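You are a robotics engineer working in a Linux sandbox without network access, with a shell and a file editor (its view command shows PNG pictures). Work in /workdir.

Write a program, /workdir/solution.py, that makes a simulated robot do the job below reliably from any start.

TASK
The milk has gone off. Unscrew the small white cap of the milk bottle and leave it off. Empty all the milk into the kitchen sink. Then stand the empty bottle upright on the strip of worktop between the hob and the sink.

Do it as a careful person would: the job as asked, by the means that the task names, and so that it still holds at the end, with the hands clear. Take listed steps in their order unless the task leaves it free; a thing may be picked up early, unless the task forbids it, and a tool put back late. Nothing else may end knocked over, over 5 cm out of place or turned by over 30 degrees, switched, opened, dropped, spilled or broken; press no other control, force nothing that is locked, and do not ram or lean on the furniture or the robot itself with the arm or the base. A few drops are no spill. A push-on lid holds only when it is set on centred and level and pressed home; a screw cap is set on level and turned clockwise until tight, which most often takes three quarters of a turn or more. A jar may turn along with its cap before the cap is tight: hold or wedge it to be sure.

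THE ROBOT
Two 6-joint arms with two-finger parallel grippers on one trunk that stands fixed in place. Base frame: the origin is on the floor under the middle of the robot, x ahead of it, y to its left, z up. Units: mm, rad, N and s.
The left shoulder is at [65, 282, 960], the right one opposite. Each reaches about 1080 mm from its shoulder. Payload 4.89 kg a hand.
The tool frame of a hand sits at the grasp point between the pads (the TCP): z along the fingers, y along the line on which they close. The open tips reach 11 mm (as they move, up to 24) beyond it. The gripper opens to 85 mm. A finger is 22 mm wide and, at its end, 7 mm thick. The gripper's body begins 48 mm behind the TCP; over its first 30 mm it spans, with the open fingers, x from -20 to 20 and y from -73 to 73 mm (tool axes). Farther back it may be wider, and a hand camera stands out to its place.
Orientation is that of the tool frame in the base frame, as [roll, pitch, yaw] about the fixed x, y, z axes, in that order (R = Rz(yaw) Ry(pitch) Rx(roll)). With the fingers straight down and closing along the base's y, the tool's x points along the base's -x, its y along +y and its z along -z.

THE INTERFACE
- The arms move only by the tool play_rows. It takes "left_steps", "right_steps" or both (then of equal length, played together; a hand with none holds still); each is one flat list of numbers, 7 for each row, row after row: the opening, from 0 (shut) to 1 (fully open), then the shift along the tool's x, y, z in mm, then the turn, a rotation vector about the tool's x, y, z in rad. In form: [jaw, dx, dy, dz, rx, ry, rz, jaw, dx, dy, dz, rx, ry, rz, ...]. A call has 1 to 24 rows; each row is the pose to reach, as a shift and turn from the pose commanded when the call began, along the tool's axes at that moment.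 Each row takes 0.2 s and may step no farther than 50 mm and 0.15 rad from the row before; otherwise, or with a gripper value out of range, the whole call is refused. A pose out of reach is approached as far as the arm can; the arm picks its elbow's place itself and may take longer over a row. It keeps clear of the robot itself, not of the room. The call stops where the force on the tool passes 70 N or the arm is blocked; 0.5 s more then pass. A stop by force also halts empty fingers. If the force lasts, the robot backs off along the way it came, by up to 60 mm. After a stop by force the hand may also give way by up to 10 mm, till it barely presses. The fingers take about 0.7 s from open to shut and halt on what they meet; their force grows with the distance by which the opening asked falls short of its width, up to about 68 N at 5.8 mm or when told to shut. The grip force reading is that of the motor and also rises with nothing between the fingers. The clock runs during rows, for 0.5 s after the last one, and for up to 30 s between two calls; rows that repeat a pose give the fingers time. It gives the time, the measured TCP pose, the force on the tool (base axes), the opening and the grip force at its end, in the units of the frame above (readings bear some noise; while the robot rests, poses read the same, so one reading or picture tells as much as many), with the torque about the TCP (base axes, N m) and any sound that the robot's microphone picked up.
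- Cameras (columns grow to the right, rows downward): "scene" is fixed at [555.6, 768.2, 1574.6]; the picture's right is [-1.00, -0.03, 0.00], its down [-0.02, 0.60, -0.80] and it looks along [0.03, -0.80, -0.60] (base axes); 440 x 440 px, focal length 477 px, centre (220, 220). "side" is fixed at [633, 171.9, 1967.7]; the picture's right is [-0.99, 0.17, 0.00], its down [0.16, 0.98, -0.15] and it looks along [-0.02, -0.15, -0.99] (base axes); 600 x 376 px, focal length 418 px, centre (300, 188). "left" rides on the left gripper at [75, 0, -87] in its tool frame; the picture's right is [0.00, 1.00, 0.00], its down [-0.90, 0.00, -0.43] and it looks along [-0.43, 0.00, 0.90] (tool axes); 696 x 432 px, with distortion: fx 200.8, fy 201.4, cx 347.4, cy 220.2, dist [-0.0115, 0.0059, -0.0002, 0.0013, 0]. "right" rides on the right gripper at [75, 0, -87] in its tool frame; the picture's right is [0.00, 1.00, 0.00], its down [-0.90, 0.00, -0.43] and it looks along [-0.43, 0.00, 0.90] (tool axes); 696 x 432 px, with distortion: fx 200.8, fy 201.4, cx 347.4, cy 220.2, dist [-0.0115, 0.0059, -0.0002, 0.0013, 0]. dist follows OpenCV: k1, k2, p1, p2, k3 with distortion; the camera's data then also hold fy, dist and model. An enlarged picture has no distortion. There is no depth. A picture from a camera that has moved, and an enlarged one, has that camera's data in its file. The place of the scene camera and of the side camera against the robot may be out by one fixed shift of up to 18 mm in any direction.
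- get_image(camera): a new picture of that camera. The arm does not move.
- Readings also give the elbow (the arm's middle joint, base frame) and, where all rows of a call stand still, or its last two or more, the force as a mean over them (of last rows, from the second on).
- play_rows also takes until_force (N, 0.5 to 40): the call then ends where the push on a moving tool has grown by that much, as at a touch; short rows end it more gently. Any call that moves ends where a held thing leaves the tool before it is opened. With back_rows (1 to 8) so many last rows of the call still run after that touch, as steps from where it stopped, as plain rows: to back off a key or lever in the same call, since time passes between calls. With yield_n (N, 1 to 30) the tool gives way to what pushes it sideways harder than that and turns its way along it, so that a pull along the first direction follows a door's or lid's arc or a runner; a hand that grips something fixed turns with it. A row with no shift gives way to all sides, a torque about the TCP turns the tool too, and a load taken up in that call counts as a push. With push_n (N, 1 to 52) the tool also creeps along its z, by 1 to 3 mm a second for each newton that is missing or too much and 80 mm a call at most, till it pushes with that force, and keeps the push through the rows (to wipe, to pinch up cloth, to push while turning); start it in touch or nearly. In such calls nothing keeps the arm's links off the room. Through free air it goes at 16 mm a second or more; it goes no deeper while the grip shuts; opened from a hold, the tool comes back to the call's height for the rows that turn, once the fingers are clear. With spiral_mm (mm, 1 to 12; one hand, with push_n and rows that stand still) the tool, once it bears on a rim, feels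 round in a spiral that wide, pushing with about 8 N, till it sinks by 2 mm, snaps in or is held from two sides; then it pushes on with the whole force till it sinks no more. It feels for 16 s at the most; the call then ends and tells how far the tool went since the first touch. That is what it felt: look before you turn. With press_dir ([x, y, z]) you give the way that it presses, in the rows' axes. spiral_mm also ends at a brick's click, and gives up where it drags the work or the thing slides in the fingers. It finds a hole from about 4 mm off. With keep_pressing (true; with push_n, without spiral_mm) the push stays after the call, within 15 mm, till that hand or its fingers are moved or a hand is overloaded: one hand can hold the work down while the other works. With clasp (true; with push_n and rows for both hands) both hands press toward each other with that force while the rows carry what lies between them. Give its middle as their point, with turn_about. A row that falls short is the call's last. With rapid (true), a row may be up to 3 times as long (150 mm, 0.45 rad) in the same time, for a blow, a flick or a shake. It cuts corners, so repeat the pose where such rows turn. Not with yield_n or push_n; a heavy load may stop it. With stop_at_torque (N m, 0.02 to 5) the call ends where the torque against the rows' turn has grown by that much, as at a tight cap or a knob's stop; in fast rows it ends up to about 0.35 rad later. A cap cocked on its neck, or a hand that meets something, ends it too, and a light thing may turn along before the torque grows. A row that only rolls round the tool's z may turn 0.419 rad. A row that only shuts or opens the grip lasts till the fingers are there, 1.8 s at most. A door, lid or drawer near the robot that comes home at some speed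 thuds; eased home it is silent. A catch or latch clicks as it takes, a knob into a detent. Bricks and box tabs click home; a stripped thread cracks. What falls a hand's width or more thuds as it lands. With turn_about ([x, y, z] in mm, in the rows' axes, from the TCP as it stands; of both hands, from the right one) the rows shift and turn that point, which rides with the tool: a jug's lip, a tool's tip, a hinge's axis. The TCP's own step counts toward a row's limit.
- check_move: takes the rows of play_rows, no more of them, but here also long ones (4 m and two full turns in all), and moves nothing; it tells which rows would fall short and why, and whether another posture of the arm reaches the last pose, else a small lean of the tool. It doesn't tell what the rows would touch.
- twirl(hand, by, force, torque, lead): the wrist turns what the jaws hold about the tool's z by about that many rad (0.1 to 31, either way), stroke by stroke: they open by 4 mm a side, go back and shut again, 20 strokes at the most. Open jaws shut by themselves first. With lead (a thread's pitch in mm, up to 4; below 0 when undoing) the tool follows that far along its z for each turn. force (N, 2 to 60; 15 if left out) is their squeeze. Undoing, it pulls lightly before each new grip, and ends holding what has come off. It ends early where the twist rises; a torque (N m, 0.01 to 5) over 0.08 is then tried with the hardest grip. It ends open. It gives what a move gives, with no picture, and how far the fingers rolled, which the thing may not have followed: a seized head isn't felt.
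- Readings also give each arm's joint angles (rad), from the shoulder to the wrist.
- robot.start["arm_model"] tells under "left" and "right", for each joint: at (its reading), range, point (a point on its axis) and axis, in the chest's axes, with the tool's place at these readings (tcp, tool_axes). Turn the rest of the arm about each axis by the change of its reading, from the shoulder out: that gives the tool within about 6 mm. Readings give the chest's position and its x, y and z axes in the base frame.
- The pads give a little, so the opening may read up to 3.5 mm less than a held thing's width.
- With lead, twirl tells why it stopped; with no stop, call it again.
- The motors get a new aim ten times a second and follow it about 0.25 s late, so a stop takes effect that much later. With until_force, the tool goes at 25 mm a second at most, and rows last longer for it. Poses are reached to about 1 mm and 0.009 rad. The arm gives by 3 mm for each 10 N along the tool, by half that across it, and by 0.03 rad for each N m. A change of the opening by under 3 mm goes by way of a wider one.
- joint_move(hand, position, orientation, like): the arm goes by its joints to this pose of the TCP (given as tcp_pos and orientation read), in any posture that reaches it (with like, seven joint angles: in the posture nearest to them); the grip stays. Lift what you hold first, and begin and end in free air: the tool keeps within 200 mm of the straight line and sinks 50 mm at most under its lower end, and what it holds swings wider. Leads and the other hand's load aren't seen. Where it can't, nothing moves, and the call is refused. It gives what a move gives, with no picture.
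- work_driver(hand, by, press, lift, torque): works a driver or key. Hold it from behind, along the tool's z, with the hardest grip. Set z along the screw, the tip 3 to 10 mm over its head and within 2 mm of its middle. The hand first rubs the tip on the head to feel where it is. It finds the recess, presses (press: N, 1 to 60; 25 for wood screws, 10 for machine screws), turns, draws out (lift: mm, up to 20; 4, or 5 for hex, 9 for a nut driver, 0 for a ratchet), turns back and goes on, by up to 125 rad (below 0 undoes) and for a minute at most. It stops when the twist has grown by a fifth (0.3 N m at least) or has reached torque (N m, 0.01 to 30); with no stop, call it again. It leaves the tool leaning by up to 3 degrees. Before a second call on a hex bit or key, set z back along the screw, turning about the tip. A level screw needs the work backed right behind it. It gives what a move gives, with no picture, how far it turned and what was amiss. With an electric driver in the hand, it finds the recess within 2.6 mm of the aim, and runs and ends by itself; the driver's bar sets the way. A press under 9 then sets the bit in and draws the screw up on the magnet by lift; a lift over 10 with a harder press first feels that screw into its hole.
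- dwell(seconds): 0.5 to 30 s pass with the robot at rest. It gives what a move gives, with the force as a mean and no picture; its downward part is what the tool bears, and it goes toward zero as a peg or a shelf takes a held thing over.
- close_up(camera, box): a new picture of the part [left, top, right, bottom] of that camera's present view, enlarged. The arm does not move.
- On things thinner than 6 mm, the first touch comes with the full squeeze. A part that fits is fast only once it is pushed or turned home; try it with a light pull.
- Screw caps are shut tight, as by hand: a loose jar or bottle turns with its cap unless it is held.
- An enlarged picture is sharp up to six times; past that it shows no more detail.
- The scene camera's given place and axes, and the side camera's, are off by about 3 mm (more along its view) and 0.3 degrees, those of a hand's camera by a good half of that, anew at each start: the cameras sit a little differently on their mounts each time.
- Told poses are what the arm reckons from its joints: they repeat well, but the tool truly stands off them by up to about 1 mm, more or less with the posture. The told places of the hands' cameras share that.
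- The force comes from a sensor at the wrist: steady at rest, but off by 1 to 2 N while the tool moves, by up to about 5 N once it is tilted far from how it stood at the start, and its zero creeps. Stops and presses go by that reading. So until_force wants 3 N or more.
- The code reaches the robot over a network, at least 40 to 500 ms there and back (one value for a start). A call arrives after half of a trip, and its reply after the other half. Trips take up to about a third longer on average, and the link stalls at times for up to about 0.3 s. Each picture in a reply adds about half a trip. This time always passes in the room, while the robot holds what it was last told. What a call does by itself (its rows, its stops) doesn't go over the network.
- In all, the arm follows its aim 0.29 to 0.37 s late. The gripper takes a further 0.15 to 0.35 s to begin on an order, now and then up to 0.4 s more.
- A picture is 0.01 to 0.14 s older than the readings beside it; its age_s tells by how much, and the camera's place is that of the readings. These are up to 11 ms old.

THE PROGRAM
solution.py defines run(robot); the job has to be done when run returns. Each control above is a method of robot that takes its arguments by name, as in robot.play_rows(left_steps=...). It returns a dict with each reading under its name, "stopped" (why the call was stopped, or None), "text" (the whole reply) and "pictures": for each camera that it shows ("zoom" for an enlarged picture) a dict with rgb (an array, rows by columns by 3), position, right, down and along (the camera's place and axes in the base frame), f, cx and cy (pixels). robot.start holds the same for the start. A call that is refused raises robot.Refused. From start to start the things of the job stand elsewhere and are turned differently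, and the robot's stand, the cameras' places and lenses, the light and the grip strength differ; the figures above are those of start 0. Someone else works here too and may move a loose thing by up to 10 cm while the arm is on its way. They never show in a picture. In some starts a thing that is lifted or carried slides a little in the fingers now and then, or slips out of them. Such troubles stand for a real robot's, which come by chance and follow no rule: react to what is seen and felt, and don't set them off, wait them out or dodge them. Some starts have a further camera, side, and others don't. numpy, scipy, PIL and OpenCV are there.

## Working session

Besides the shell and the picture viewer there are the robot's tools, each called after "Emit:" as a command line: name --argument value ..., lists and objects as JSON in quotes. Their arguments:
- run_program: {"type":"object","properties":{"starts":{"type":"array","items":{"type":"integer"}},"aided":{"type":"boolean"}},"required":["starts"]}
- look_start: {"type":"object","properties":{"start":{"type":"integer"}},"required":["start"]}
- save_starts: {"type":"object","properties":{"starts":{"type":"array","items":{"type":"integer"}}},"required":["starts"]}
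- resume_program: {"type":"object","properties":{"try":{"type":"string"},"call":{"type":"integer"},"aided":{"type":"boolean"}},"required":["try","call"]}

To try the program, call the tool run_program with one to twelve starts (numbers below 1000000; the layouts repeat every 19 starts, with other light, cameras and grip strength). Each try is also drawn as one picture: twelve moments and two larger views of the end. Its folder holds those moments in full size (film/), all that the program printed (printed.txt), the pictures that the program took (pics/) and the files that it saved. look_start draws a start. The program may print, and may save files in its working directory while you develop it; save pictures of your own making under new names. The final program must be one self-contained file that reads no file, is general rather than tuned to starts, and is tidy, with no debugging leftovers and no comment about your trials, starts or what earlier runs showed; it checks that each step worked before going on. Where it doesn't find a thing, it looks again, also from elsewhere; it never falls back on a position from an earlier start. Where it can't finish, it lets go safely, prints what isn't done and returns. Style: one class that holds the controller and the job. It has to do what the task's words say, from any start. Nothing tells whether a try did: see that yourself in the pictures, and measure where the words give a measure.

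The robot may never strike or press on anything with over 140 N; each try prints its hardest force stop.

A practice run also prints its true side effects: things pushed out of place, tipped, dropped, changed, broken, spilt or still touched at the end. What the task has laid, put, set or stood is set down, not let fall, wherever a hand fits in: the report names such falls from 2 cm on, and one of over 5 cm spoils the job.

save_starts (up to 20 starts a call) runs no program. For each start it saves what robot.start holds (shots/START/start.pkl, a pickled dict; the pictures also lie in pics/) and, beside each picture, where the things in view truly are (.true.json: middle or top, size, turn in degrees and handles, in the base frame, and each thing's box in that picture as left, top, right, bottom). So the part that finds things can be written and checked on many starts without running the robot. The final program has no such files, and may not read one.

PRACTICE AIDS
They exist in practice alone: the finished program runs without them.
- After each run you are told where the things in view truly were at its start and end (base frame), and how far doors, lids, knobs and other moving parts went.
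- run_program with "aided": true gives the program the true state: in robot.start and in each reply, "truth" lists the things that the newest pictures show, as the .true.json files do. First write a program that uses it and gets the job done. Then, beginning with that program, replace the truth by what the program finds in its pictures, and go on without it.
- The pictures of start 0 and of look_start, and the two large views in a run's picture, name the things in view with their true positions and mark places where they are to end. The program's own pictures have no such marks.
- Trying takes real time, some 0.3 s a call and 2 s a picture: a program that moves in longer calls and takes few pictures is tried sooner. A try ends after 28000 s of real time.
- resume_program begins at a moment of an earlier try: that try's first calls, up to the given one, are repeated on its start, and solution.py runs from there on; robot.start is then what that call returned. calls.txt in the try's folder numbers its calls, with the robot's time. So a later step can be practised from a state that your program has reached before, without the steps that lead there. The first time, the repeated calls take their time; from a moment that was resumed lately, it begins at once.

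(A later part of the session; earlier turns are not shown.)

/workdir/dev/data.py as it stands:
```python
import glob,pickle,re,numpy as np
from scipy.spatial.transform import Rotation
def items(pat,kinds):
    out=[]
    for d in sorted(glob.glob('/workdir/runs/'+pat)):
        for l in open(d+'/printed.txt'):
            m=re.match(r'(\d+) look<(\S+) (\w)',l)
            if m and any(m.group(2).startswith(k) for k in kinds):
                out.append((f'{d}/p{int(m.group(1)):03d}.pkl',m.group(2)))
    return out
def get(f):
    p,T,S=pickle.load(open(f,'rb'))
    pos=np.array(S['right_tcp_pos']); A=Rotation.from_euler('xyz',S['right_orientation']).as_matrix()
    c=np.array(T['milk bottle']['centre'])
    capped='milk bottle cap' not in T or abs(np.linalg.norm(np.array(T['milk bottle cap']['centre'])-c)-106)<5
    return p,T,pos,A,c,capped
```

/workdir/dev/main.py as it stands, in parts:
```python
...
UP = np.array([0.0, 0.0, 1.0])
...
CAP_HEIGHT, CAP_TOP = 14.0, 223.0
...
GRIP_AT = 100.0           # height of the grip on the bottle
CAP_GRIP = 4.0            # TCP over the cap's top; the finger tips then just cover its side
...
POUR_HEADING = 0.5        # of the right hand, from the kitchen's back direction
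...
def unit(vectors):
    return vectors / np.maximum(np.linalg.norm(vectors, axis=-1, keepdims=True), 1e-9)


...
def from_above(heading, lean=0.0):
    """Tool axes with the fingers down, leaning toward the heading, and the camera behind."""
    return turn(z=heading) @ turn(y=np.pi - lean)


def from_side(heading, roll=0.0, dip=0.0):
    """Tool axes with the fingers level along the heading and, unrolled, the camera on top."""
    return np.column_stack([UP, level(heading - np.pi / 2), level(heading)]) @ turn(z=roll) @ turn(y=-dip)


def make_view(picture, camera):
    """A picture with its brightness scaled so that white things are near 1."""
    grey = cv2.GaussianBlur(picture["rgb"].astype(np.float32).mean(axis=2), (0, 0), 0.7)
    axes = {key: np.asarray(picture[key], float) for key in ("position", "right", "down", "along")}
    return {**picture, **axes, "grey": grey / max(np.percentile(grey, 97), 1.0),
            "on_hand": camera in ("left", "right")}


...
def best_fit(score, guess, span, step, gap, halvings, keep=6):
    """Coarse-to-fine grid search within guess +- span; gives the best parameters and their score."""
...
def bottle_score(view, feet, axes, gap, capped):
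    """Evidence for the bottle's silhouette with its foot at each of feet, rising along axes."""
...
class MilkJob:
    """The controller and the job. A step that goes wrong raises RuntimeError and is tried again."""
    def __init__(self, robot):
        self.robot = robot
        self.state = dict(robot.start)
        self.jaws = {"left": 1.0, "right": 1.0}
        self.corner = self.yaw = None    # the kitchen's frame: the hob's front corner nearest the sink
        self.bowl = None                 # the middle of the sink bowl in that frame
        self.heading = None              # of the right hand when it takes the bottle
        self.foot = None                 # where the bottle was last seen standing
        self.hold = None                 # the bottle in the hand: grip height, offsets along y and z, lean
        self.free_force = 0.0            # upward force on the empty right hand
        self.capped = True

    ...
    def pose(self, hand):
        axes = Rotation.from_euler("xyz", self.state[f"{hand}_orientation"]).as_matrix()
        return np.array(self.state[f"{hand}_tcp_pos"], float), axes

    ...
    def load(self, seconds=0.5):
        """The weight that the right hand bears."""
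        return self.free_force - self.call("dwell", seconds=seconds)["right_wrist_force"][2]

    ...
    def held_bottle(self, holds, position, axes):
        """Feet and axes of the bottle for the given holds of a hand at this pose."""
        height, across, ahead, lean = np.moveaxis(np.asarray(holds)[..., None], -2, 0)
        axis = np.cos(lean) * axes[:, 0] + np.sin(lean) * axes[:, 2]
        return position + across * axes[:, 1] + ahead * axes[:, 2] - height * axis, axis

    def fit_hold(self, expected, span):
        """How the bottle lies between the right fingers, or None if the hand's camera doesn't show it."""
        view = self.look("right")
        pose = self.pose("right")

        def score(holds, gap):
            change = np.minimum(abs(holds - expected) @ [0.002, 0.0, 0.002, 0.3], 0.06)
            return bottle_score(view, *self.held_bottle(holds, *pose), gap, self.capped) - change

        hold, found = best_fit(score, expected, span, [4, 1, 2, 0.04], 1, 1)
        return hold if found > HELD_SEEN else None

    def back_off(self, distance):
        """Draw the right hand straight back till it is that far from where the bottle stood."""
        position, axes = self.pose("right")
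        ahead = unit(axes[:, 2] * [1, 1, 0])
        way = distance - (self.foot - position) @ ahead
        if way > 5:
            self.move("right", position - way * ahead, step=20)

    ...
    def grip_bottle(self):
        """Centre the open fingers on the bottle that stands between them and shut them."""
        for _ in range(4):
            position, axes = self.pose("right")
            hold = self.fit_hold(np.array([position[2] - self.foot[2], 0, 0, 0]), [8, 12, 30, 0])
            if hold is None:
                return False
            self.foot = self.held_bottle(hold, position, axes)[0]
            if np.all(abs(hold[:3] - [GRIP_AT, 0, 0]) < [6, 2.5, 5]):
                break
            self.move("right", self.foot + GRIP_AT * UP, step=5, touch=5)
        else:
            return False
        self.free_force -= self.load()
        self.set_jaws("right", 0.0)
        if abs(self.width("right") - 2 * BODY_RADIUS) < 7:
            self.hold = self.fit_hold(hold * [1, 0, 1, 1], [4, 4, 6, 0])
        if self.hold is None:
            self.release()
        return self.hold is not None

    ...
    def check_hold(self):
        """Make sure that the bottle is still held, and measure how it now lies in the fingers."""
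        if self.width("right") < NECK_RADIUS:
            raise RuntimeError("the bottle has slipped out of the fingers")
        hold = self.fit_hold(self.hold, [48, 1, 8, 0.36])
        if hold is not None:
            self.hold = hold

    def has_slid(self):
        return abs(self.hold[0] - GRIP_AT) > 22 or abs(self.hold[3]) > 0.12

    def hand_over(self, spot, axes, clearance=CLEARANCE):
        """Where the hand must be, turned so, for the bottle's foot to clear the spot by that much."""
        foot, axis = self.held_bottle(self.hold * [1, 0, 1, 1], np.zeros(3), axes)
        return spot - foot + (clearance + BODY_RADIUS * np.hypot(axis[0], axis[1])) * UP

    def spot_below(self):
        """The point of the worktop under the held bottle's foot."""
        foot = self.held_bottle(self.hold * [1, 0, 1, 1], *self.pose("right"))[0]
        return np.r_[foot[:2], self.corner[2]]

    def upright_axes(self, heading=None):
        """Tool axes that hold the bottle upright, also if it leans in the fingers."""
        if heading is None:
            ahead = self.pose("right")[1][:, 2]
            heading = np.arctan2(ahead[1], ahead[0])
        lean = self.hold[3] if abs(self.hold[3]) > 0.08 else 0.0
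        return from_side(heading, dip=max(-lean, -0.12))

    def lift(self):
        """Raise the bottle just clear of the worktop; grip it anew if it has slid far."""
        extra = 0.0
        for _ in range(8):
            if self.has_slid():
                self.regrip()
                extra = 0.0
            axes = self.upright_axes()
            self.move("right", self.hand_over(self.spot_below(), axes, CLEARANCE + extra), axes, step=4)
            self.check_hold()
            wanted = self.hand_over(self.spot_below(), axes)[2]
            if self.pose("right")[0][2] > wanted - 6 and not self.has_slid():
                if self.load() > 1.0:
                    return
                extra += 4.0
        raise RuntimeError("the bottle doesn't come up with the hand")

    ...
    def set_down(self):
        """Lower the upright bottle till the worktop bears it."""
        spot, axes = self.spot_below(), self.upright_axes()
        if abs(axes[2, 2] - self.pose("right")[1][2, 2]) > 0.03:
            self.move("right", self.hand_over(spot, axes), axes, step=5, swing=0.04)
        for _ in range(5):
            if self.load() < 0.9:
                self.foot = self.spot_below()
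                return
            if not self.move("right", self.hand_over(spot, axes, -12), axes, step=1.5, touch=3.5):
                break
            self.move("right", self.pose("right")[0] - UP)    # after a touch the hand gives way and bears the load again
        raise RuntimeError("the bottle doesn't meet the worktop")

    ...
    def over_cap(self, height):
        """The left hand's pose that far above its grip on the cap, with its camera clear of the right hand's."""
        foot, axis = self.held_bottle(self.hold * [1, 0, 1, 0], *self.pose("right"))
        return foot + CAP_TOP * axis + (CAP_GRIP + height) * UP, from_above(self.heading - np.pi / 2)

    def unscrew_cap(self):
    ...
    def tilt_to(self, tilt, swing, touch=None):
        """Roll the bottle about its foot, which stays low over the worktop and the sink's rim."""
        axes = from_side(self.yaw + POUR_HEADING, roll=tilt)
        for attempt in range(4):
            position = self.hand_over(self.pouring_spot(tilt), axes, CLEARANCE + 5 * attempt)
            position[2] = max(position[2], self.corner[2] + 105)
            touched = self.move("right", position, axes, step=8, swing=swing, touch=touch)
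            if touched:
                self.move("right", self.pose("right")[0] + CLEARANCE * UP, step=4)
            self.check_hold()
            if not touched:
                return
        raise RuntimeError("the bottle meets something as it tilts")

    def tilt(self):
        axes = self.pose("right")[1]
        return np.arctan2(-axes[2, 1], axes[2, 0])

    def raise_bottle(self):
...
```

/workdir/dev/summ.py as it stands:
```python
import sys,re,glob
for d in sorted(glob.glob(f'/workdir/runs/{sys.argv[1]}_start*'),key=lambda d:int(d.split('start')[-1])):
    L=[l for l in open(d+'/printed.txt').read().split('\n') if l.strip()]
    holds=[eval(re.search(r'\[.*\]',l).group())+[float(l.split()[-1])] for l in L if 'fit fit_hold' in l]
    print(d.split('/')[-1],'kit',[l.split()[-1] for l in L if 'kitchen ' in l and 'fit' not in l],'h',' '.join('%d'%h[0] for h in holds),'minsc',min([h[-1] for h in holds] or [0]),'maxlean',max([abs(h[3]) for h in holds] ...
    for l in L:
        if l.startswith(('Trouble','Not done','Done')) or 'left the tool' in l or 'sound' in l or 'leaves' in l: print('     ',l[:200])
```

```bash
cd /workdir && python dev/summ.py 010 | grep -v Done; python dev/summ.py 011 | grep start; grep -v '^\s*$' runs/014_start50/printed.txt | grep -A60 "lift<carry" | grep -v "^[0-9]* look" | head -70 | cut -c1-150
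```

```text
010_start100 kit ['1.56', '1.89'] h 99 101 99 99 99 99 99 99 97 99 97 97 97 97 99 97 99 97 99 99 minsc 0.33 maxlean 0.04
010_start101 kit ['1.49', '1.72'] h 100 100 100 100 100 102 102 100 100 102 100 100 108 102 102 102 100 102 102 minsc 0.2 maxlean 0.06
010_start102 kit ['1.46', '1.66'] h 99 99 99 99 99 99 99 99 99 99 99 99 99 99 97 99 99 99 99 99 99 minsc 0.24 maxlean 0.04
010_start103 kit ['1.38', '1.6'] h 99 99 101 101 99 101 101 99 99 99 99 99 101 101 101 101 99 99 99 minsc 0.32 maxlean 0.06
010_start104 kit ['1.17', '1.85'] h 100 100 100 100 102 102 102 102 102 104 100 100 102 104 100 100 100 100 102 minsc 0.26 maxlean 0.04
010_start105 kit ['1.53', '1.79'] h 100 100 100 100 102 100 102 100 100 98 98 100 100 100 100 100 100 100 100 100 minsc 0.24 maxlean 0.02
010_start106 kit ['1.7', '1.72'] h 100 102 100 100 100 100 102 102 102 100 102 110 100 102 100 100 102 100 100 102 100 minsc 0.26 maxlean 0.08
010_start107 kit ['1.44', '1.88'] h 99 99 99 99 101 99 99 99 99 99 99 99 99 99 99 101 99 99 99 101 minsc 0.32 maxlean 0.06
010_start108 kit ['1.35', '1.62'] h 99 99 99 99 99 99 99 99 97 99 99 99 99 99 99 99 99 99 99 minsc 0.32 maxlean 0.04
010_start109 kit ['1.53', '1.81'] h 99 99 99 99 101 99 101 101 99 101 99 99 99 99 99 99 99 97 99 99 minsc 0.27 maxlean 0.04
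010_start110 kit ['1.42', '1.73'] h 100 100 132 98 100 100 100 100 100 102 100 100 98 98 98 98 98 98 98 100 100 100 minsc 0.34 maxlean 0.08
010_start111 kit ['1.24', '1.73'] h 99 99 99 99 99 99 101 103 101 103 101 101 103 103 103 103 103 103 103 minsc 0.33 maxlean 0.06
011_start38 kit ['1.94', '1.73'] h 100 100 100 134 102 104 104 102 102 102 102 102 102 102 104 102 102 102 102 104 102 102 102 102 minsc 0.33 maxlean 0.04
011_start39 kit ['1.53', '1.84'] h 99 99 99 99 99 133 133 133 minsc 0.43 maxlean 0.06
011_start40 kit ['1.34', '1.7'] h 102 99 99 99 99 99 99 135 135 135 135 minsc 0.31 maxlean 0.14
011_start41 kit ['1.3', '1.47'] h 100 100 102 100 100 100 100 100 138 136 138 138 138 minsc 0.38 maxlean 0.06
011_start42 kit ['1.63', '1.79'] h 99 99 99 99 99 99 99 99 107 107 107 107 107 107 107 104 99 99 99 99 99 99 99 99 99 99 99 99 99 97 99 99 99 97 99 minsc 0.31 maxlean 0.2
011_start43 kit ['1.17', '1.87'] h 99 99 99 99 99 99 99 99 97 97 97 97 97 99 117 117 115 121 121 121 100 99 101 101 101 minsc 0.24 maxlean 0.32
011_start44 kit ['1.37', '1.72'] h 99 99 101 101 101 101 101 101 101 101 101 99 101 101 101 101 101 137 106 99 99 99 99 minsc 0.41 maxlean 0.02
011_start45 kit ['1.66', '1.8'] h 100 100 minsc 0.56 maxlean 0.0
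011_start46 kit ['1.3', '1.78'] h 99 99 99 99 99 99 97 99 99 99 97 99 99 99 103 105 105 105 105 minsc 0.42 maxlean 0.04
011_start47 kit ['1.56', '1.72'] h 99 99 99 99 99 99 99 99 97 97 97 97 99 99 99 99 99 99 99 minsc 0.36 maxlean 0.02
011_start48 kit ['1.48', '1.8'] h 91 99 99 99 99 99 99 99 101 99 99 99 99 99 99 99 99 99 99 99 99 minsc 0.19 maxlean 0.02
011_start49 kit ['1.5', '1.75'] h 100 100 100 100 100 100 100 100 100 100 100 98 100 100 100 100 100 132 132 101 100 100 100 100 100 minsc 0.35 maxlean 0.08
36 move<lift<carry r 83.5 [704.4, 226.8, 1039.9] [-3.3, -1.9, -10.0] 59.1 86.5 ('tle', [705, 228, 1029], 0)
      fit fit_hold [124.0, 1.5, -1.0, 0.0] 0.54
38 load<set_down<regrip r 85.4 [704.4, 226.8, 1039.8] [-3.5, -2.2, -10.3] 59.1 86.8 ('tle', [705, 228, 1029], 0)
39 move<set_down<regrip r 87.8 [704.3, 226.9, 1031.5] [-3.3, -1.8, -6.4] 59.1 86.3 ('tle', [705, 228, 1020], 0)
   !! ['stopped in row 9 (right hand): the force on the tool changed by as much as was asked; the commanded pose now l']
40 move<set_down<regrip r 88.8 [704.4, 227.0, 1031.5] [-3.3, -1.6, -4.9] 59.1 87.0 ('tle', [705, 228, 1020], 0)
41 load<set_down<regrip r 89.8 [704.4, 227.0, 1031.5] [-3.2, -1.8, -3.8] 59.1 86.6 ('tle', [705, 228, 1020], 0)
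42 set_jaws<release<regrip r 91.8 [704.5, 227.0, 1031.5] [-3.4, -2.0, -3.0] 68.3 0.0 ('tle', [705, 229, 1020], 0)
43 set_jaws<release<regrip r 93.4 [704.5, 227.0, 1031.5] [-3.3, -1.7, -3.1] 85.1 0.0 ('tle', [705, 229, 1020], 0)
44 move<regrip<lift r 94.7 [703.2, 226.2, 1009.3] [-3.4, -2.1, -2.8] 85.1 0.1 ('tle', [705, 229, 1020], 0)
      fit fit_hold [101.3, 1.5, 3.0, 0.0] 0.57
46 load<grip_bottle<regrip r 96.1 [703.2, 226.2, 1009.4] [-3.4, -2.2, -2.9] 85.1 0.1 ('tle', [705, 229, 1020], 0)
47 set_jaws<grip_bottle<regrip r 98.5 [703.1, 226.2, 1009.4] [-3.6, -2.2, -2.9] 59.1 87.1 ('tle', [705, 229, 1020], 0)
      fit fit_hold [101.3, 2.0, 3.0, 0.0] 0.58
49 move<lift<carry r 101.1 [703.7, 226.3, 1040.6] [-3.6, -2.3, -10.1] 59.1 87.9 ('tle', [706, 229, 1051], 1)
      fit fit_hold [101.3, 2.0, 3.0, 0.0] 0.6
51 load<lift<carry r 103.0 [703.7, 226.3, 1040.8] [-3.7, -2.1, -9.7] 59.1 86.9 ('tle', [706, 229, 1052], 1)
52 move<carry<empty_bottle r 106.5 [723.7, 160.2, 1041.5] [-3.3, -2.1, -9.7] 59.1 86.9 ('tle', [727, 162, 1052], 0)
      fit fit_hold [101.3, 2.0, 3.0, 0.0] 0.57
54 move<carry<empty_bottle r 110.1 [739.0, 116.1, 1041.0] [-3.6, -2.0, -9.7] 59.1 87.2 ('tle', [742, 118, 1052], 0)
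      fit fit_hold [101.3, 2.0, 3.0, 0.0] 0.56
56 move<tilt_to<empty_bottle r 113.7 [761.9, 73.4, 1045.5] [-4.0, -2.2, -9.6] 59.1 86.7 ('tle', [766, 72, 1056], 19)
      fit fit_hold [101.3, 2.5, 3.0, 0.0] 0.5
58 move<tilt_to<empty_bottle r 117.1 [784.7, 33.1, 1039.4] [-3.9, -2.5, -9.7] 59.1 86.8 ('tle', [791, 29, 1048], 38)
      fit fit_hold [101.3, 2.0, 3.0, 0.0] 0.55
60 move<tilt_to<empty_bottle r 120.4 [803.9, -2.4, 1020.4] [-3.4, -2.0, -9.8] 59.1 86.0 ('tle', [811, -9, 1026], 58)
      fit fit_hold [99.3, 2.0, 4.0, 0.0] 0.57
62 move<tilt_to<empty_bottle r 126.7 [808.4, -11.6, 1015.2] [-3.7, -2.1, -9.2] 58.7 83.2 ('tle', [812, -14, 1016], 75)
      fit fit_hold [107.3, 2.0, 2.0, -0.04] 0.57
64 move<tilt_to<empty_bottle r 133.1 [812.2, -22.8, 1015.3] [-3.6, -2.5, -6.8] 58.7 82.0 ('tle', [815, -26, 1015], 92)
      fit fit_hold [107.3, 2.0, 2.0, -0.06] 0.54
66 move<tilt_to<empty_bottle r 139.5 [806.6, -19.3, 1015.0] [-3.5, -2.3, -5.1] 58.7 80.3 ('tle', [810, -22, 1013], 109)
      fit fit_hold [107.3, 2.0, 2.0, -0.06] 0.46
68 move<tilt_to<empty_bottle r 144.9 [801.5, -7.2, 1014.5] [-3.7, -2.2, -5.5] 58.7 80.6 ('tle', [804, -10, 1012], 123)
      fit fit_hold [107.3, 1.5, 2.0, -0.06] 0.56
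70 load<empty_bottle r 149.4 [801.6, -7.2, 1014.6] [-3.3, -2.5, -5.2] 58.7 80.8 ('tle', [804, -10, 1012], 123)
71 load<empty_bottle r 153.0 [801.5, -7.2, 1014.5] [-3.5, -2.3, -5.3] 58.7 80.5 ('tle', [804, -10, 1012], 123)
72 move<tilt_to<raise_bottle r 156.0 [809.6, -24.1, 1015.1] [-3.2, -2.1, -5.2] 58.7 80.6 ('tle', [813, -27, 1015], 86)
      fit fit_hold [105.3, 2.0, 2.0, -0.04] 0.56
74 move<tilt_to<raise_bottle r 159.4 [802.9, -6.6, 1023.3] [-2.9, -2.3, -5.3] 58.7 81.0 ('tle', [806, -9, 1025], 57)
      fit fit_hold [105.3, 2.5, 1.0, -0.06] 0.54
76 move<tilt_to<raise_bottle r 163.0 [782.7, 29.0, 1041.7] [-3.7, -2.4, -5.4] 58.7 80.1 ('tle', [785, 28, 1045], 38)
      fit fit_hold [107.3, 2.5, 1.0, -0.1] 0.53
78 move<tilt_to<raise_bottle r 166.6 [755.5, 67.6, 1051.7] [-3.3, -2.6, -5.1] 58.7 81.1 ('tle', [757, 67, 1055], 19)
      fit fit_hold [107.3, 2.0, 2.0, -0.04] 0.55
80 move<tilt_to<raise_bottle r 170.1 [735.8, 114.4, 1048.2] [-3.5, -2.6, -5.1] 58.7 80.7 ('tle', [737, 115, 1052], 2)
      fit fit_hold [107.3, 2.0, 2.0, -0.04] 0.56
82 load<empty_bottle r 173.4 [735.8, 114.4, 1048.3] [-3.5, -2.6, -5.1] 58.7 81.0 ('tle', [737, 115, 1052], 2)
83 move<lift<carry r 174.4 [736.2, 115.7, 1048.7] [-3.6, -2.6, -5.1] 58.7 80.9 ('tle', [737, 116, 1053], 2)
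      fit fit_hold [107.3, 2.0, 2.0, -0.04] 0.55
85 load<lift<carry r 176.3 [736.2, 115.7, 1048.7] [-3.6, -2.6, -5.3] 58.7 80.6 ('tle', [737, 116, 1053], 2)
86 move<carry<stand_bottle r 179.8 [753.5, 181.5, 1048.4] [-3.5, -2.7, -5.7] 58.7 81.1 ('tle', [754, 183, 1052], 2)
      fit fit_hold [107.3, 1.5, 2.0, -0.04] 0.59
88 move<carry<stand_bottle r 181.7 [754.7, 185.5, 1048.1] [-3.7, -2.4, -5.1] 58.7 80.3 ('tle', [755, 187, 1052], 2)
      fit fit_hold [107.3, 1.5, 2.0, -0.04] 0.61
90 load<set_down<stand_bottle r 183.8 [754.6, 185.5, 1048.1] [-3.6, -2.4, -5.3] 58.7 80.8 ('tle', [755, 187, 1052], 2)
91 move<set_down<stand_bottle r 189.2 [755.2, 185.9, 1017.0] [-3.4, -2.2, -2.6] 58.7 80.6 ('tle', [756, 187, 1021], 2)
   !! ['stopped in row 24 (right hand): the force on the tool changed by as much as was asked; the commanded pose now ']
92 move<set_down<stand_bottle r 190.2 [755.2, 185.9, 1017.0] [-3.6, -1.9, -0.5] 58.7 80.8 ('tle', [756, 187, 1021], 2)
93 load<set_down<stand_bottle r 191.3 [755.2, 185.9, 1017.0] [-3.5, -2.0, -0.2] 58.7 80.4 ('tle', [756, 187, 1021], 2)
94 set_jaws<release<stand_bottle r 193.3 [755.2, 185.9, 1017.0] [-3.6, -2.0, -3.0] 68.0 0.0 ('tle', [759, 190, 1020], 0)
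95 set_jaws<release<stand_bottle r 195.0 [755.2, 185.9, 1017.0] [-3.9, -2.2, -3.1] 84.8 0.0 ('tle', [759, 190, 1020], 0)
96 move<back_off<stand_bottle r 197.6 [630.9, 78.6, 1015.9] [-3.3, -1.9, -3.3] 84.8 0.0 ('tle', [759, 190, 1020], 0)
      fit fit_standing [763.54, 189.8, 910.0] 0.72
      fit fit_standing [0.0, 0.0, -1.5] 0.65
Done.
```

```bash
cd /workdir && cat dev/t_hold.py; ls runs/014_start41 | head -50; python - <<'EOF'
import pickle
p,T,s=pickle.load(open('/workdir/runs/014_start41/p074.pkl','rb'))
print(T['milk bottle'])
EOF
```

```text
import main as M, sys, time
from main import *
from data import *
from multiprocessing import Pool
np.set_printoptions(precision=2,suppress=True,linewidth=200)
I=items(sys.argv[1]+'_start*',['fit_hold<check'])
def one(a):
    f,k=a
    p,T,pos,A,c,capped=get(f); v=make_view(p,'right'); tr=(c-pos)@A; true=np.array([110-tr[0],tr[1],tr[2],0])
    sc=lambda h,gap: bottle_score(v,*MilkJob.held_bottle(None,h,pos,A),gap,capped)
    h0,s0=best_fit(sc,true,[4,3,6,0],[4,1,2,.04],1,1)
    rng=np.random.default_rng(sum(map(ord,f)))
    t=time.time()
    e=h0+rng.uniform(-1,1,4)*[30,.3,5,.2]
    h,s=best_fit(sc,e,[52,.4,10,.4],[4,1,2,.04],1,1)
    return np.r_[h-true,s,s0,time.time()-t]
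with Pool(2) as P: R=np.array(P.map(one,I))
print(len(R),'mean',R.mean(0),'sd',R.std(0),'min',R.min(0))
for (f,k),r in zip(I,R):
    if abs(r[0])>6 or abs(r[3])>.06: print(f[-20:],r)
calls.txt
film
film.png
p002.pkl
p005.pkl
p006.pkl
p008.pkl
p010.pkl
p012.pkl
p014.pkl
p016.pkl
p018.pkl
p021.pkl
p037.pkl
p039.pkl
p042.pkl
p044.pkl
p046.pkl
p048.pkl
p051.pkl
p053.pkl
p055.pkl
p057.pkl
p059.pkl
p061.pkl
p066.pkl
p068.pkl
p070.pkl
p072.pkl
p074.pkl
p077.pkl
p080.pkl
p090.pkl
p095.pkl
p097.pkl
p099.pkl
p103.pkl
p105.pkl
p107.pkl
p111.pkl
p113.pkl
p115.pkl
pics
printed.txt
solution.py
{'name': 'milk bottle', 'centre': [747.0, 121.0, 1025.0], 'size': [62.0, 62.0, 220.0], 'yaw': -44.0, 'tilt': 11, 'foot_top_z': [909.0, 1141.0]}
```

```bash
cd /workdir/dev && cat data.py; cat > t_roll.py <<'EOF'
import sys,time,glob
from main import *
from data import *
np.set_printoptions(precision=2,suppress=True,linewidth=200)
def hb(holds,position,axes):
    holds=np.asarray(holds)
    axis=unit(np.insert(holds[...,3:],0,1.0,axis=-1))@axes.T
    return position+holds[...,1:3]@axes[:,1:].T-holds[...,:1]*axis,axis
for n in (48,51,53,55,57,59,61,66,68,70,72,74,77,80):
    f='/workdir/runs/014_start41/p%03d.pkl'%n
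    p,T,pos,A,c,capped=get(f); v=make_view(p,'right'); tr=(c-pos)@A
    sc=lambda h,gap: bottle_score(v,*hb(h,pos,A),gap,False)
    t=time.time()
    h,s=best_fit(sc,np.array([120,0,0,0,0.]),[48,3,8,0.28,.32],[6,1.5,4,.04,.08],2,2)
    print(n,h,round(s,2),'true centre',tr,'fit centre',(hb(h,pos,A)[0]+110*hb(h,pos,A)[1]-pos)@A,round(time.time()-t,1))
EOF
python t_roll.py
```

```text
import glob,pickle,re,numpy as np
from scipy.spatial.transform import Rotation
def items(pat,kinds):
    out=[]
    for d in sorted(glob.glob('/workdir/runs/'+pat)):
        for l in open(d+'/printed.txt'):
            m=re.match(r'(\d+) look<(\S+) (\w)',l)
            if m and any(m.group(2).startswith(k) for k in kinds):
                out.append((f'{d}/p{int(m.group(1)):03d}.pkl',m.group(2)))
    return out
def get(f):
    p,T,S=pickle.load(open(f,'rb'))
    pos=np.array(S['right_tcp_pos']); A=Rotation.from_euler('xyz',S['right_orientation']).as_matrix()
    c=np.array(T['milk bottle']['centre'])
    capped='milk bottle cap' not in T or abs(np.linalg.norm(np.array(T['milk bottle cap']['centre'])-c)-106)<5
    return p,T,pos,A,c,capped
48 [120.    -1.5   -4.     0.     0.02] 0.42 true centre [-11.09  -1.23  -1.14] fit centre [-10.   -1.5  -4.2] 4.8
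51 [150.    -3.     6.    -0.19   0.04] 0.55 true centre [-40.69   4.99   5.18] fit centre [-39.27   4.46   4.43] 4.3
53 [150.    -2.62   4.    -0.19   0.06] 0.51 true centre [-40.88   4.54   5.51] fit centre [-39.23   4.83   1.65] 4.5
55 [150.    -2.25   5.    -0.19  -0.02] 0.49 true centre [-41.24   5.23   4.93] fit centre [-39.29   5.21   5.79] 4.8
57 [147.    -2.25   4.    -0.16  -0.06] 0.41 true centre [-41.39   5.68   4.96] fit centre [-36.47   3.59   6.19] 5.6
59 [150.    -3.     1.    -0.18  -0.12] 0.42 true centre [-41.88   6.38   5.24] fit centre [-39.1    4.04   5.69] 4.9
61 [144.    -2.62   2.    -0.18  -0.02] 0.42 true centre [-41.23   6.54   5.47] fit centre [-33.46   3.4    2.67] 5.5
66 [147.    -2.62   6.    -0.14  -0.1 ] 0.37 true centre [-40.84   5.39   5.24] fit centre [-36.46   2.48   9.65] 4.9
68 [150.    -2.62   5.    -0.19   0.06] 0.53 true centre [-40.94   4.91   5.11] fit centre [-39.23   4.83   2.65] 4.9
70 [150.    -2.25   5.    -0.18   0.06] 0.54 true centre [-40.4    4.54   5.64] fit centre [-39.3    4.82   2.64] 5.1
72 [150.    -2.25   7.    -0.18   0.04] 0.48 true centre [-39.72   4.5    5.65] fit centre [-39.34   4.83   5.43] 4.7
74 [151.5   -2.62   4.    -0.18   0.08] 0.5 true centre [-39.68   4.31   5.34] fit centre [-40.72   4.7    0.74] 4.3
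77 [151.5   -2.62   4.    -0.18   0.08] 0.5 true centre [-39.13   5.02   5.75] fit centre [-40.72   4.7    0.74] 4.8
80 [153.    -1.88   6.    -0.13   0.  ] 0.57 true centre [-42.19   2.63   5.9 ] fit centre [-42.64   3.67   6.  ] 4.8
```

```bash
cd /workdir/dev && python - <<'EOF'
p='main.py'
s=open(p).read()
def rep(old,new,n=1):
    global s
    assert s.count(old)==n,(old,s.count(old))
    s=s.replace(old,new)
rep('''        self.hold = None                 # the bottle in the hand: grip height, offsets along y and z, lean
''','''        self.hold = None                 # the bottle in the hand: grip height, then offsets and leans along y and z
''')
rep('''        height, across, ahead, lean = np.moveaxis(np.asarray(holds)[..., None], -2, 0)
        axis = np.cos(lean) * axes[:, 0] + np.sin(lean) * axes[:, 2]
        return position + across * axes[:, 1] + ahead * axes[:, 2] - height * axis, axis
''','''        heights, offsets, leans = np.split(holds, [1, 3], axis=-1)
        axis = unit(axes[:, 0] + leans @ axes[:, 1:].T)
        return position + offsets @ axes[:, 1:].T - heights * axis, axis

    def gripped_bottle(self, position, axes):
        """Foot and axis of the gripped bottle, which the shut fingers centre between them."""
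        return self.held_bottle(self.hold * [1, 0, 1, 1, 1], position, axes)
''')
rep('''abs(holds - expected) @ [0.002, 0.0, 0.002, 0.3], 0.06)''','''abs(holds - expected) @ [0.002, 0.0, 0.002, 0.3, 0.3], 0.06)''')
rep('''best_fit(score, expected, span, [4, 1, 2, 0.04], 1, 1)''','''best_fit(score, expected, span, [6, 1.5, 4, 0.04, 0.08], 2, 2, keep=4)''')
rep('''np.array([position[2] - self.foot[2], 0, 0, 0]), [8, 12, 30, 0])''','''np.array([position[2] - self.foot[2], 0, 0, 0, 0]), [8, 12, 30, 0, 0])''')
rep('''self.fit_hold(hold * [1, 0, 1, 1], [4, 4, 6, 0])''','''self.fit_hold(hold * [1, 0, 1, 1, 1], [4, 4, 6, 0, 0])''')
rep('''self.fit_hold(self.hold, [48, 1, 8, 0.36])''','''self.fit_hold(self.hold, [48, 1.5, 8, 0.24, 0.32])''')
open('main5.py','w').write(s)
EOF
cat > t_hold5.py <<'EOF'
import sys, time
from main5 import *
from data import *
from multiprocessing import Pool
np.set_printoptions(precision=2,suppress=True,linewidth=200)
I=[]
for r in sys.argv[1].split(','): I+=items(r+'_start*',['fit_hold<check'])
I=I[::int(sys.argv[2])]
CFG=eval(sys.argv[3])
def one(a):
    f,k=a
    p,T,pos,A,c,capped=get(f); v=make_view(p,'right'); tr=(c-pos)@A; true=np.array([110-tr[0],tr[1],tr[2],0,0])
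    sc=lambda h,gap: bottle_score(v,*MilkJob.held_bottle(None,h,pos,A),gap,capped)
    h0,s0=best_fit(sc,true,[4,3,6,0,0],[4,1,2,.04,.04],1,1)
    rng=np.random.default_rng(sum(map(ord,f)))
    out=[]
    for e in (h0,h0+rng.uniform(-1,1,5)*[30,.3,5,.15,.2]):
        t=time.time()
        s2=lambda h,gap: sc(h,gap)-np.minimum(abs(h-e)@[.002,0,.002,.3,.3],.06)
        h,s=best_fit(s2,e,*CFG)
        out.append(np.r_[h-true,s,s0,time.time()-t])
    return out
with Pool(2) as P: R=np.array(P.map(one,I))
for j in (0,1):
    print(len(R),'mean',R[:,j].mean(0),'sd',R[:,j].std(0),'min',R[:,j].min(0))
    for (f,k),r in zip(I,R[:,j]):
        if abs(r[0])>8 or abs(r[3])>.04 or abs(r[4])>.1 or r[5]<.27: print('  ',f[-20:],r)
EOF
time python t_hold5.py 010 3 "([48,1.5,8,.24,.32],[6,1.5,4,.04,.08],2,2,4)"
```

```text
71 mean [-0.47  0.69  1.17  0.   -0.01  0.49  0.46  2.95] sd [1.92 1.85 2.77 0.   0.02 0.07 0.09 0.34] min [-6.   -2.5  -4.   -0.01 -0.06  0.29  0.17  2.23]
71 mean [ 3.19  0.68  1.04  0.   -0.05  0.42  0.46  3.05] sd [12.99  1.99  2.77  0.06  0.13  0.07  0.09  0.36] min [-5.72 -2.56 -6.06 -0.22 -0.54  0.26  0.17  2.29]
   10_start102/p058.pkl [43.06  2.2  -2.06  0.2  -0.51  0.36  0.38  2.87]
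   10_start102/p067.pkl [13.06  0.82  5.94  0.06 -0.17  0.26  0.37  3.28]
   10_start105/p054.pkl [45.69  0.02 -4.79 -0.22 -0.53  0.32  0.35  4.01]
   10_start108/p046.pkl [ 5.09  4.67  8.66  0.12 -0.42  0.27  0.23  3.42]
   10_start108/p052.pkl [64.06  5.57 -6.06  0.3  -0.53  0.29  0.36  3.18]
   10_start109/p054.pkl [65.09  2.29 -4.34 -0.19 -0.54  0.3   0.46  2.64]
real	3m35.163s
user	5m58.954s
sys	1m5.466s
```

```bash
cd /workdir/dev && cat > t_hold5.py <<'EOF'
import sys, time
from main5 import *
from data import *
from multiprocessing import Pool
np.set_printoptions(precision=2,suppress=True,linewidth=200)
I=[]
for r in sys.argv[1].split(','): I+=items(r+'*',['fit_hold<check'])
I=I[::int(sys.argv[2])]
CFG=eval(sys.argv[3])
def one(a):
    f,k=a
    p,T,pos,A,c,capped=get(f); v=make_view(p,'right'); tr=(c-pos)@A; true=np.array([110-tr[0],tr[1],tr[2],0,0])
    sc=lambda h,gap: bottle_score(v,*MilkJob.held_bottle(None,h,pos,A),gap,capped)
    h0,s0=best_fit(sc,true,[4,3,6,0,0],[4,1,2,.04,.04],1,1)
    rng=np.random.default_rng(sum(map(ord,f)))
    out=[]
    for e in ((h0,h0+rng.uniform(-1,1,5)*[36,.3,3,.01,.04],h0+rng.uniform(-1,1,5)*[36,1,4,.2,.06]) if 'start41' not in sys.argv[1] else [np.array([119,-1.5,-2,0,0])]):
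        t=time.time()
        s2=lambda h,gap: sc(h,gap)-np.minimum(abs(h-e)@[.002,0,.002,.3,.3],.06)
        h,s=max((best_fit(s2,e,*c) for c in CFG),key=lambda x:x[1])
        out.append(np.r_[h-true,s,s0,time.time()-t])
    return out
with Pool(2) as P: R=np.array(P.map(one,I))
for j in range(R.shape[1]):
    print(len(R),'mean',R[:,j].mean(0),'sd',R[:,j].std(0),'min',R[:,j].min(0))
    for (f,k),r in zip(I,R[:,j]):
        if abs(r[0])>8 or abs(r[3])>.04 or abs(r[4])>.1 or r[5]<.27: print('  ',f[-20:],r)
EOF
C="[([48,1,8,0,.36],[4,1,2,.02,.04],1,1),([48,1,4,.24,.04],[4,1,2,.02,.04],1,1)]"
time python t_hold5.py 014_start41 1 "$C"; time python t_hold5.py 010 3 "$C"
```

```text
19 mean [-0.26 -5.24 -2.05 -0.11  0.    0.42  0.23  3.49] sd [2.17 3.25 1.06 0.08 0.05 0.07 0.17 0.12] min [-6.23 -9.04 -4.5  -0.19 -0.08  0.28  0.07  3.37]
   014_start41/p051.pkl [ 0.31 -7.99 -1.18 -0.16 -0.02  0.44  0.11  3.46]
   014_start41/p053.pkl [ 0.12 -7.54 -1.51 -0.16 -0.04  0.4   0.15  3.42]
   014_start41/p055.pkl [-0.24 -7.73 -0.93 -0.16 -0.08  0.4   0.12  3.39]
   014_start41/p057.pkl [-4.39 -7.68 -0.96 -0.17 -0.04  0.35  0.13  3.45]
   014_start41/p059.pkl [-2.88 -8.88 -1.24 -0.19 -0.08  0.37  0.13  3.56]
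   014_start41/p061.pkl [-6.23 -9.04 -3.47 -0.17 -0.08  0.35  0.1   3.5 ]
   014_start41/p066.pkl [-1.84 -7.89 -1.24 -0.19  0.06  0.28  0.11  3.49]
   014_start41/p068.pkl [-1.94 -6.41 -1.11 -0.18  0.    0.4   0.15  3.43]
   014_start41/p070.pkl [ 0.6  -6.54 -1.64 -0.18 -0.04  0.43  0.13  3.37]
   014_start41/p072.pkl [ 1.28 -7.   -1.65 -0.17  0.04  0.41  0.07  3.37]
   014_start41/p074.pkl [ 1.32 -6.81 -1.34 -0.18  0.06  0.46  0.07  3.37]
   014_start41/p077.pkl [ 1.87 -7.52 -1.75 -0.18  0.06  0.46  0.07  3.45]
   014_start41/p080.pkl [ 0.81 -4.63 -1.9  -0.12  0.04  0.49  0.22  3.55]
71 mean [-0.45  0.65  0.93  0.   -0.01  0.48  0.46  3.39] sd [1.99 1.73 2.38 0.01 0.02 0.07 0.09 0.46] min [-6.   -2.5  -3.   -0.01 -0.06  0.31  0.17  2.5 ]
71 mean [-0.51  0.57  1.12  0.   -0.01  0.44  0.46  3.39] sd [2.03 1.77 2.75 0.01 0.02 0.07 0.09 0.4 ] min [-6.57 -2.56 -3.3  -0.01 -0.1   0.32  0.17  2.59]
71 mean [-0.44  0.61  1.03  0.   -0.01  0.43  0.46  3.4 ] sd [1.99 1.8  2.54 0.01 0.02 0.06 0.09 0.45] min [-6.82 -2.8  -8.01 -0.02 -0.08  0.32  0.17  2.57]
real	0m35.868s
user	0m57.190s
sys	0m10.045s

real	6m6.550s
user	9m58.134s
sys	1m49.236s
```

```bash
cd /workdir/dev && cp main.py main_before_sway.py && python - <<'EOF'
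s=open('main.py').read()
def rep(old,new,n=1):
    global s
    assert s.count(old)==n,(old,s.count(old))
    s=s.replace(old,new)
rep('''        self.hold = None                 # the bottle in the hand: grip height, offsets along y and z, lean
''','''        self.hold = None                 # the bottle in the hand: grip height, then offsets and leans along y and z
''')
rep('''        height, across, ahead, lean = np.moveaxis(np.asarray(holds)[..., None], -2, 0)
        axis = np.cos(lean) * axes[:, 0] + np.sin(lean) * axes[:, 2]
        return position + across * axes[:, 1] + ahead * axes[:, 2] - height * axis, axis
''','''        heights, offsets, leans = np.split(holds, [1, 3], axis=-1)
        axis = unit(axes[:, 0] + leans @ axes[:, 1:].T)
        return position + offsets @ axes[:, 1:].T - heights * axis, axis

    def gripped_bottle(self, position, axes):
        """Foot and axis of the gripped bottle, which the shut fingers centre between them."""
        return self.held_bottle(self.hold * [1, 0, 1, 1, 1], position, axes)
''')
rep('def fit_hold(self, expected, span):','def fit_hold(self, expected, *spans):')
rep('''abs(holds - expected) @ [0.002, 0.0, 0.002, 0.3], 0.06)''','''abs(holds - expected) @ [0.002, 0.0, 0.002, 0.3, 0.3], 0.06)''')
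rep('''        hold, found = best_fit(score, expected, span, [4, 1, 2, 0.04], 1, 1)
''','''        fits = [best_fit(score, expected, span, [4, 1, 2, 0.02, 0.04], 1, 1) for span in spans]
        hold, found = max(fits, key=lambda fit: fit[1])
''')
rep('''np.array([position[2] - self.foot[2], 0, 0, 0]), [8, 12, 30, 0])''','''np.array([position[2] - self.foot[2], 0, 0, 0, 0]), [8, 12, 30, 0, 0])''')
rep('''self.fit_hold(hold * [1, 0, 1, 1], [4, 4, 6, 0])''','''self.fit_hold(hold * [1, 0, 1, 0, 0], [4, 4, 6, 0, 0])''')
rep('''self.fit_hold(self.hold, [48, 1, 8, 0.36])''','''self.fit_hold(self.hold, [48, 1, 8, 0, 0.36], [48, 1, 4, 0.24, 0.04])''')
rep('''    def has_slid(self):
        return abs(self.hold[0] - GRIP_AT) > 22 or abs(self.hold[3]) > 0.12
''','''    def has_slid(self, by=15.0):
        return abs(self.hold[0] - GRIP_AT) > by or np.hypot(*self.hold[3:]) > 0.12
''')
rep('''self.held_bottle(self.hold * [1, 0, 1, 1], np.zeros(3), axes)''','''self.gripped_bottle(np.zeros(3), axes)''')
rep('''        foot = self.held_bottle(self.hold * [1, 0, 1, 1], *self.pose("right"))[0]
''','''        foot = self.gripped_bottle(*self.pose("right"))[0]
''')
rep('''        lean = self.hold[3] if abs(self.hold[3]) > 0.08 else 0.0
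        return from_side(heading, dip=max(-lean, -0.12))
''','''        sideways, forward = np.where(abs(self.hold[3:]) > [0.04, 0.08], self.hold[3:], 0.0)
        return from_side(heading, roll=-sideways, dip=max(-forward, -0.12))
''')
rep('''        if abs(axes[2, 2] - self.pose("right")[1][2, 2]) > 0.03:''','''        if np.linalg.norm(axes[2] - self.pose("right")[1][2]) > 0.03:''')
rep('''        foot, axis = self.held_bottle(self.hold * [1, 0, 1, 0], *self.pose("right"))
        return foot + CAP_TOP * axis + (CAP_GRIP + height) * UP, from_above(self.heading - np.pi / 2)
''','''        position, axes = self.pose("right")
        top = position + self.hold[2] * axes[:, 2] + (CAP_TOP - self.hold[0]) * UP
        return top + (CAP_GRIP + height) * UP, from_above(self.heading - np.pi / 2)
''')
rep('''        axes = from_side(self.yaw + POUR_HEADING, roll=tilt)
        for attempt in range(4):
''','''        for attempt in range(4):
            axes = from_side(self.yaw + POUR_HEADING, roll=tilt - self.hold[3])
''')
rep('''        return np.arctan2(-axes[2, 1], axes[2, 0])
''','''        return np.arctan2(-axes[2, 1], axes[2, 0]) + self.hold[3]
''')
rep('''            if self.has_slid():
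                raise RuntimeError("the bottle has slid in the fingers")''','''            if self.has_slid(by=22):
                raise RuntimeError("the bottle has slid in the fingers")''')
open('main.py','w').write(s)
EOF
grep -n "hold\[" main.py; grep -n "hold \*" main.py; cd ..; cat dev/main.py dev/debug_tail.py dev/inject_tail.py > solution.py
```

```text
383:            if np.all(abs(hold[:3] - [GRIP_AT, 0, 0]) < [6, 2.5, 5]):
416:        return abs(self.hold[0] - GRIP_AT) > by or np.hypot(*self.hold[3:]) > 0.12
433:        sideways, forward = np.where(abs(self.hold[3:]) > [0.04, 0.08], self.hold[3:], 0.0)
505:        top = position + self.hold[2] * axes[:, 2] + (CAP_TOP - self.hold[0]) * UP
579:            axes = from_side(self.yaw + POUR_HEADING, roll=tilt - self.hold[3])
592:        return np.arctan2(-axes[2, 1], axes[2, 0]) + self.hold[3]
337:        return self.held_bottle(self.hold * [1, 0, 1, 1, 1], position, axes)
391:            self.hold = self.fit_hold(hold * [1, 0, 1, 0, 0], [4, 4, 6, 0, 0])
```

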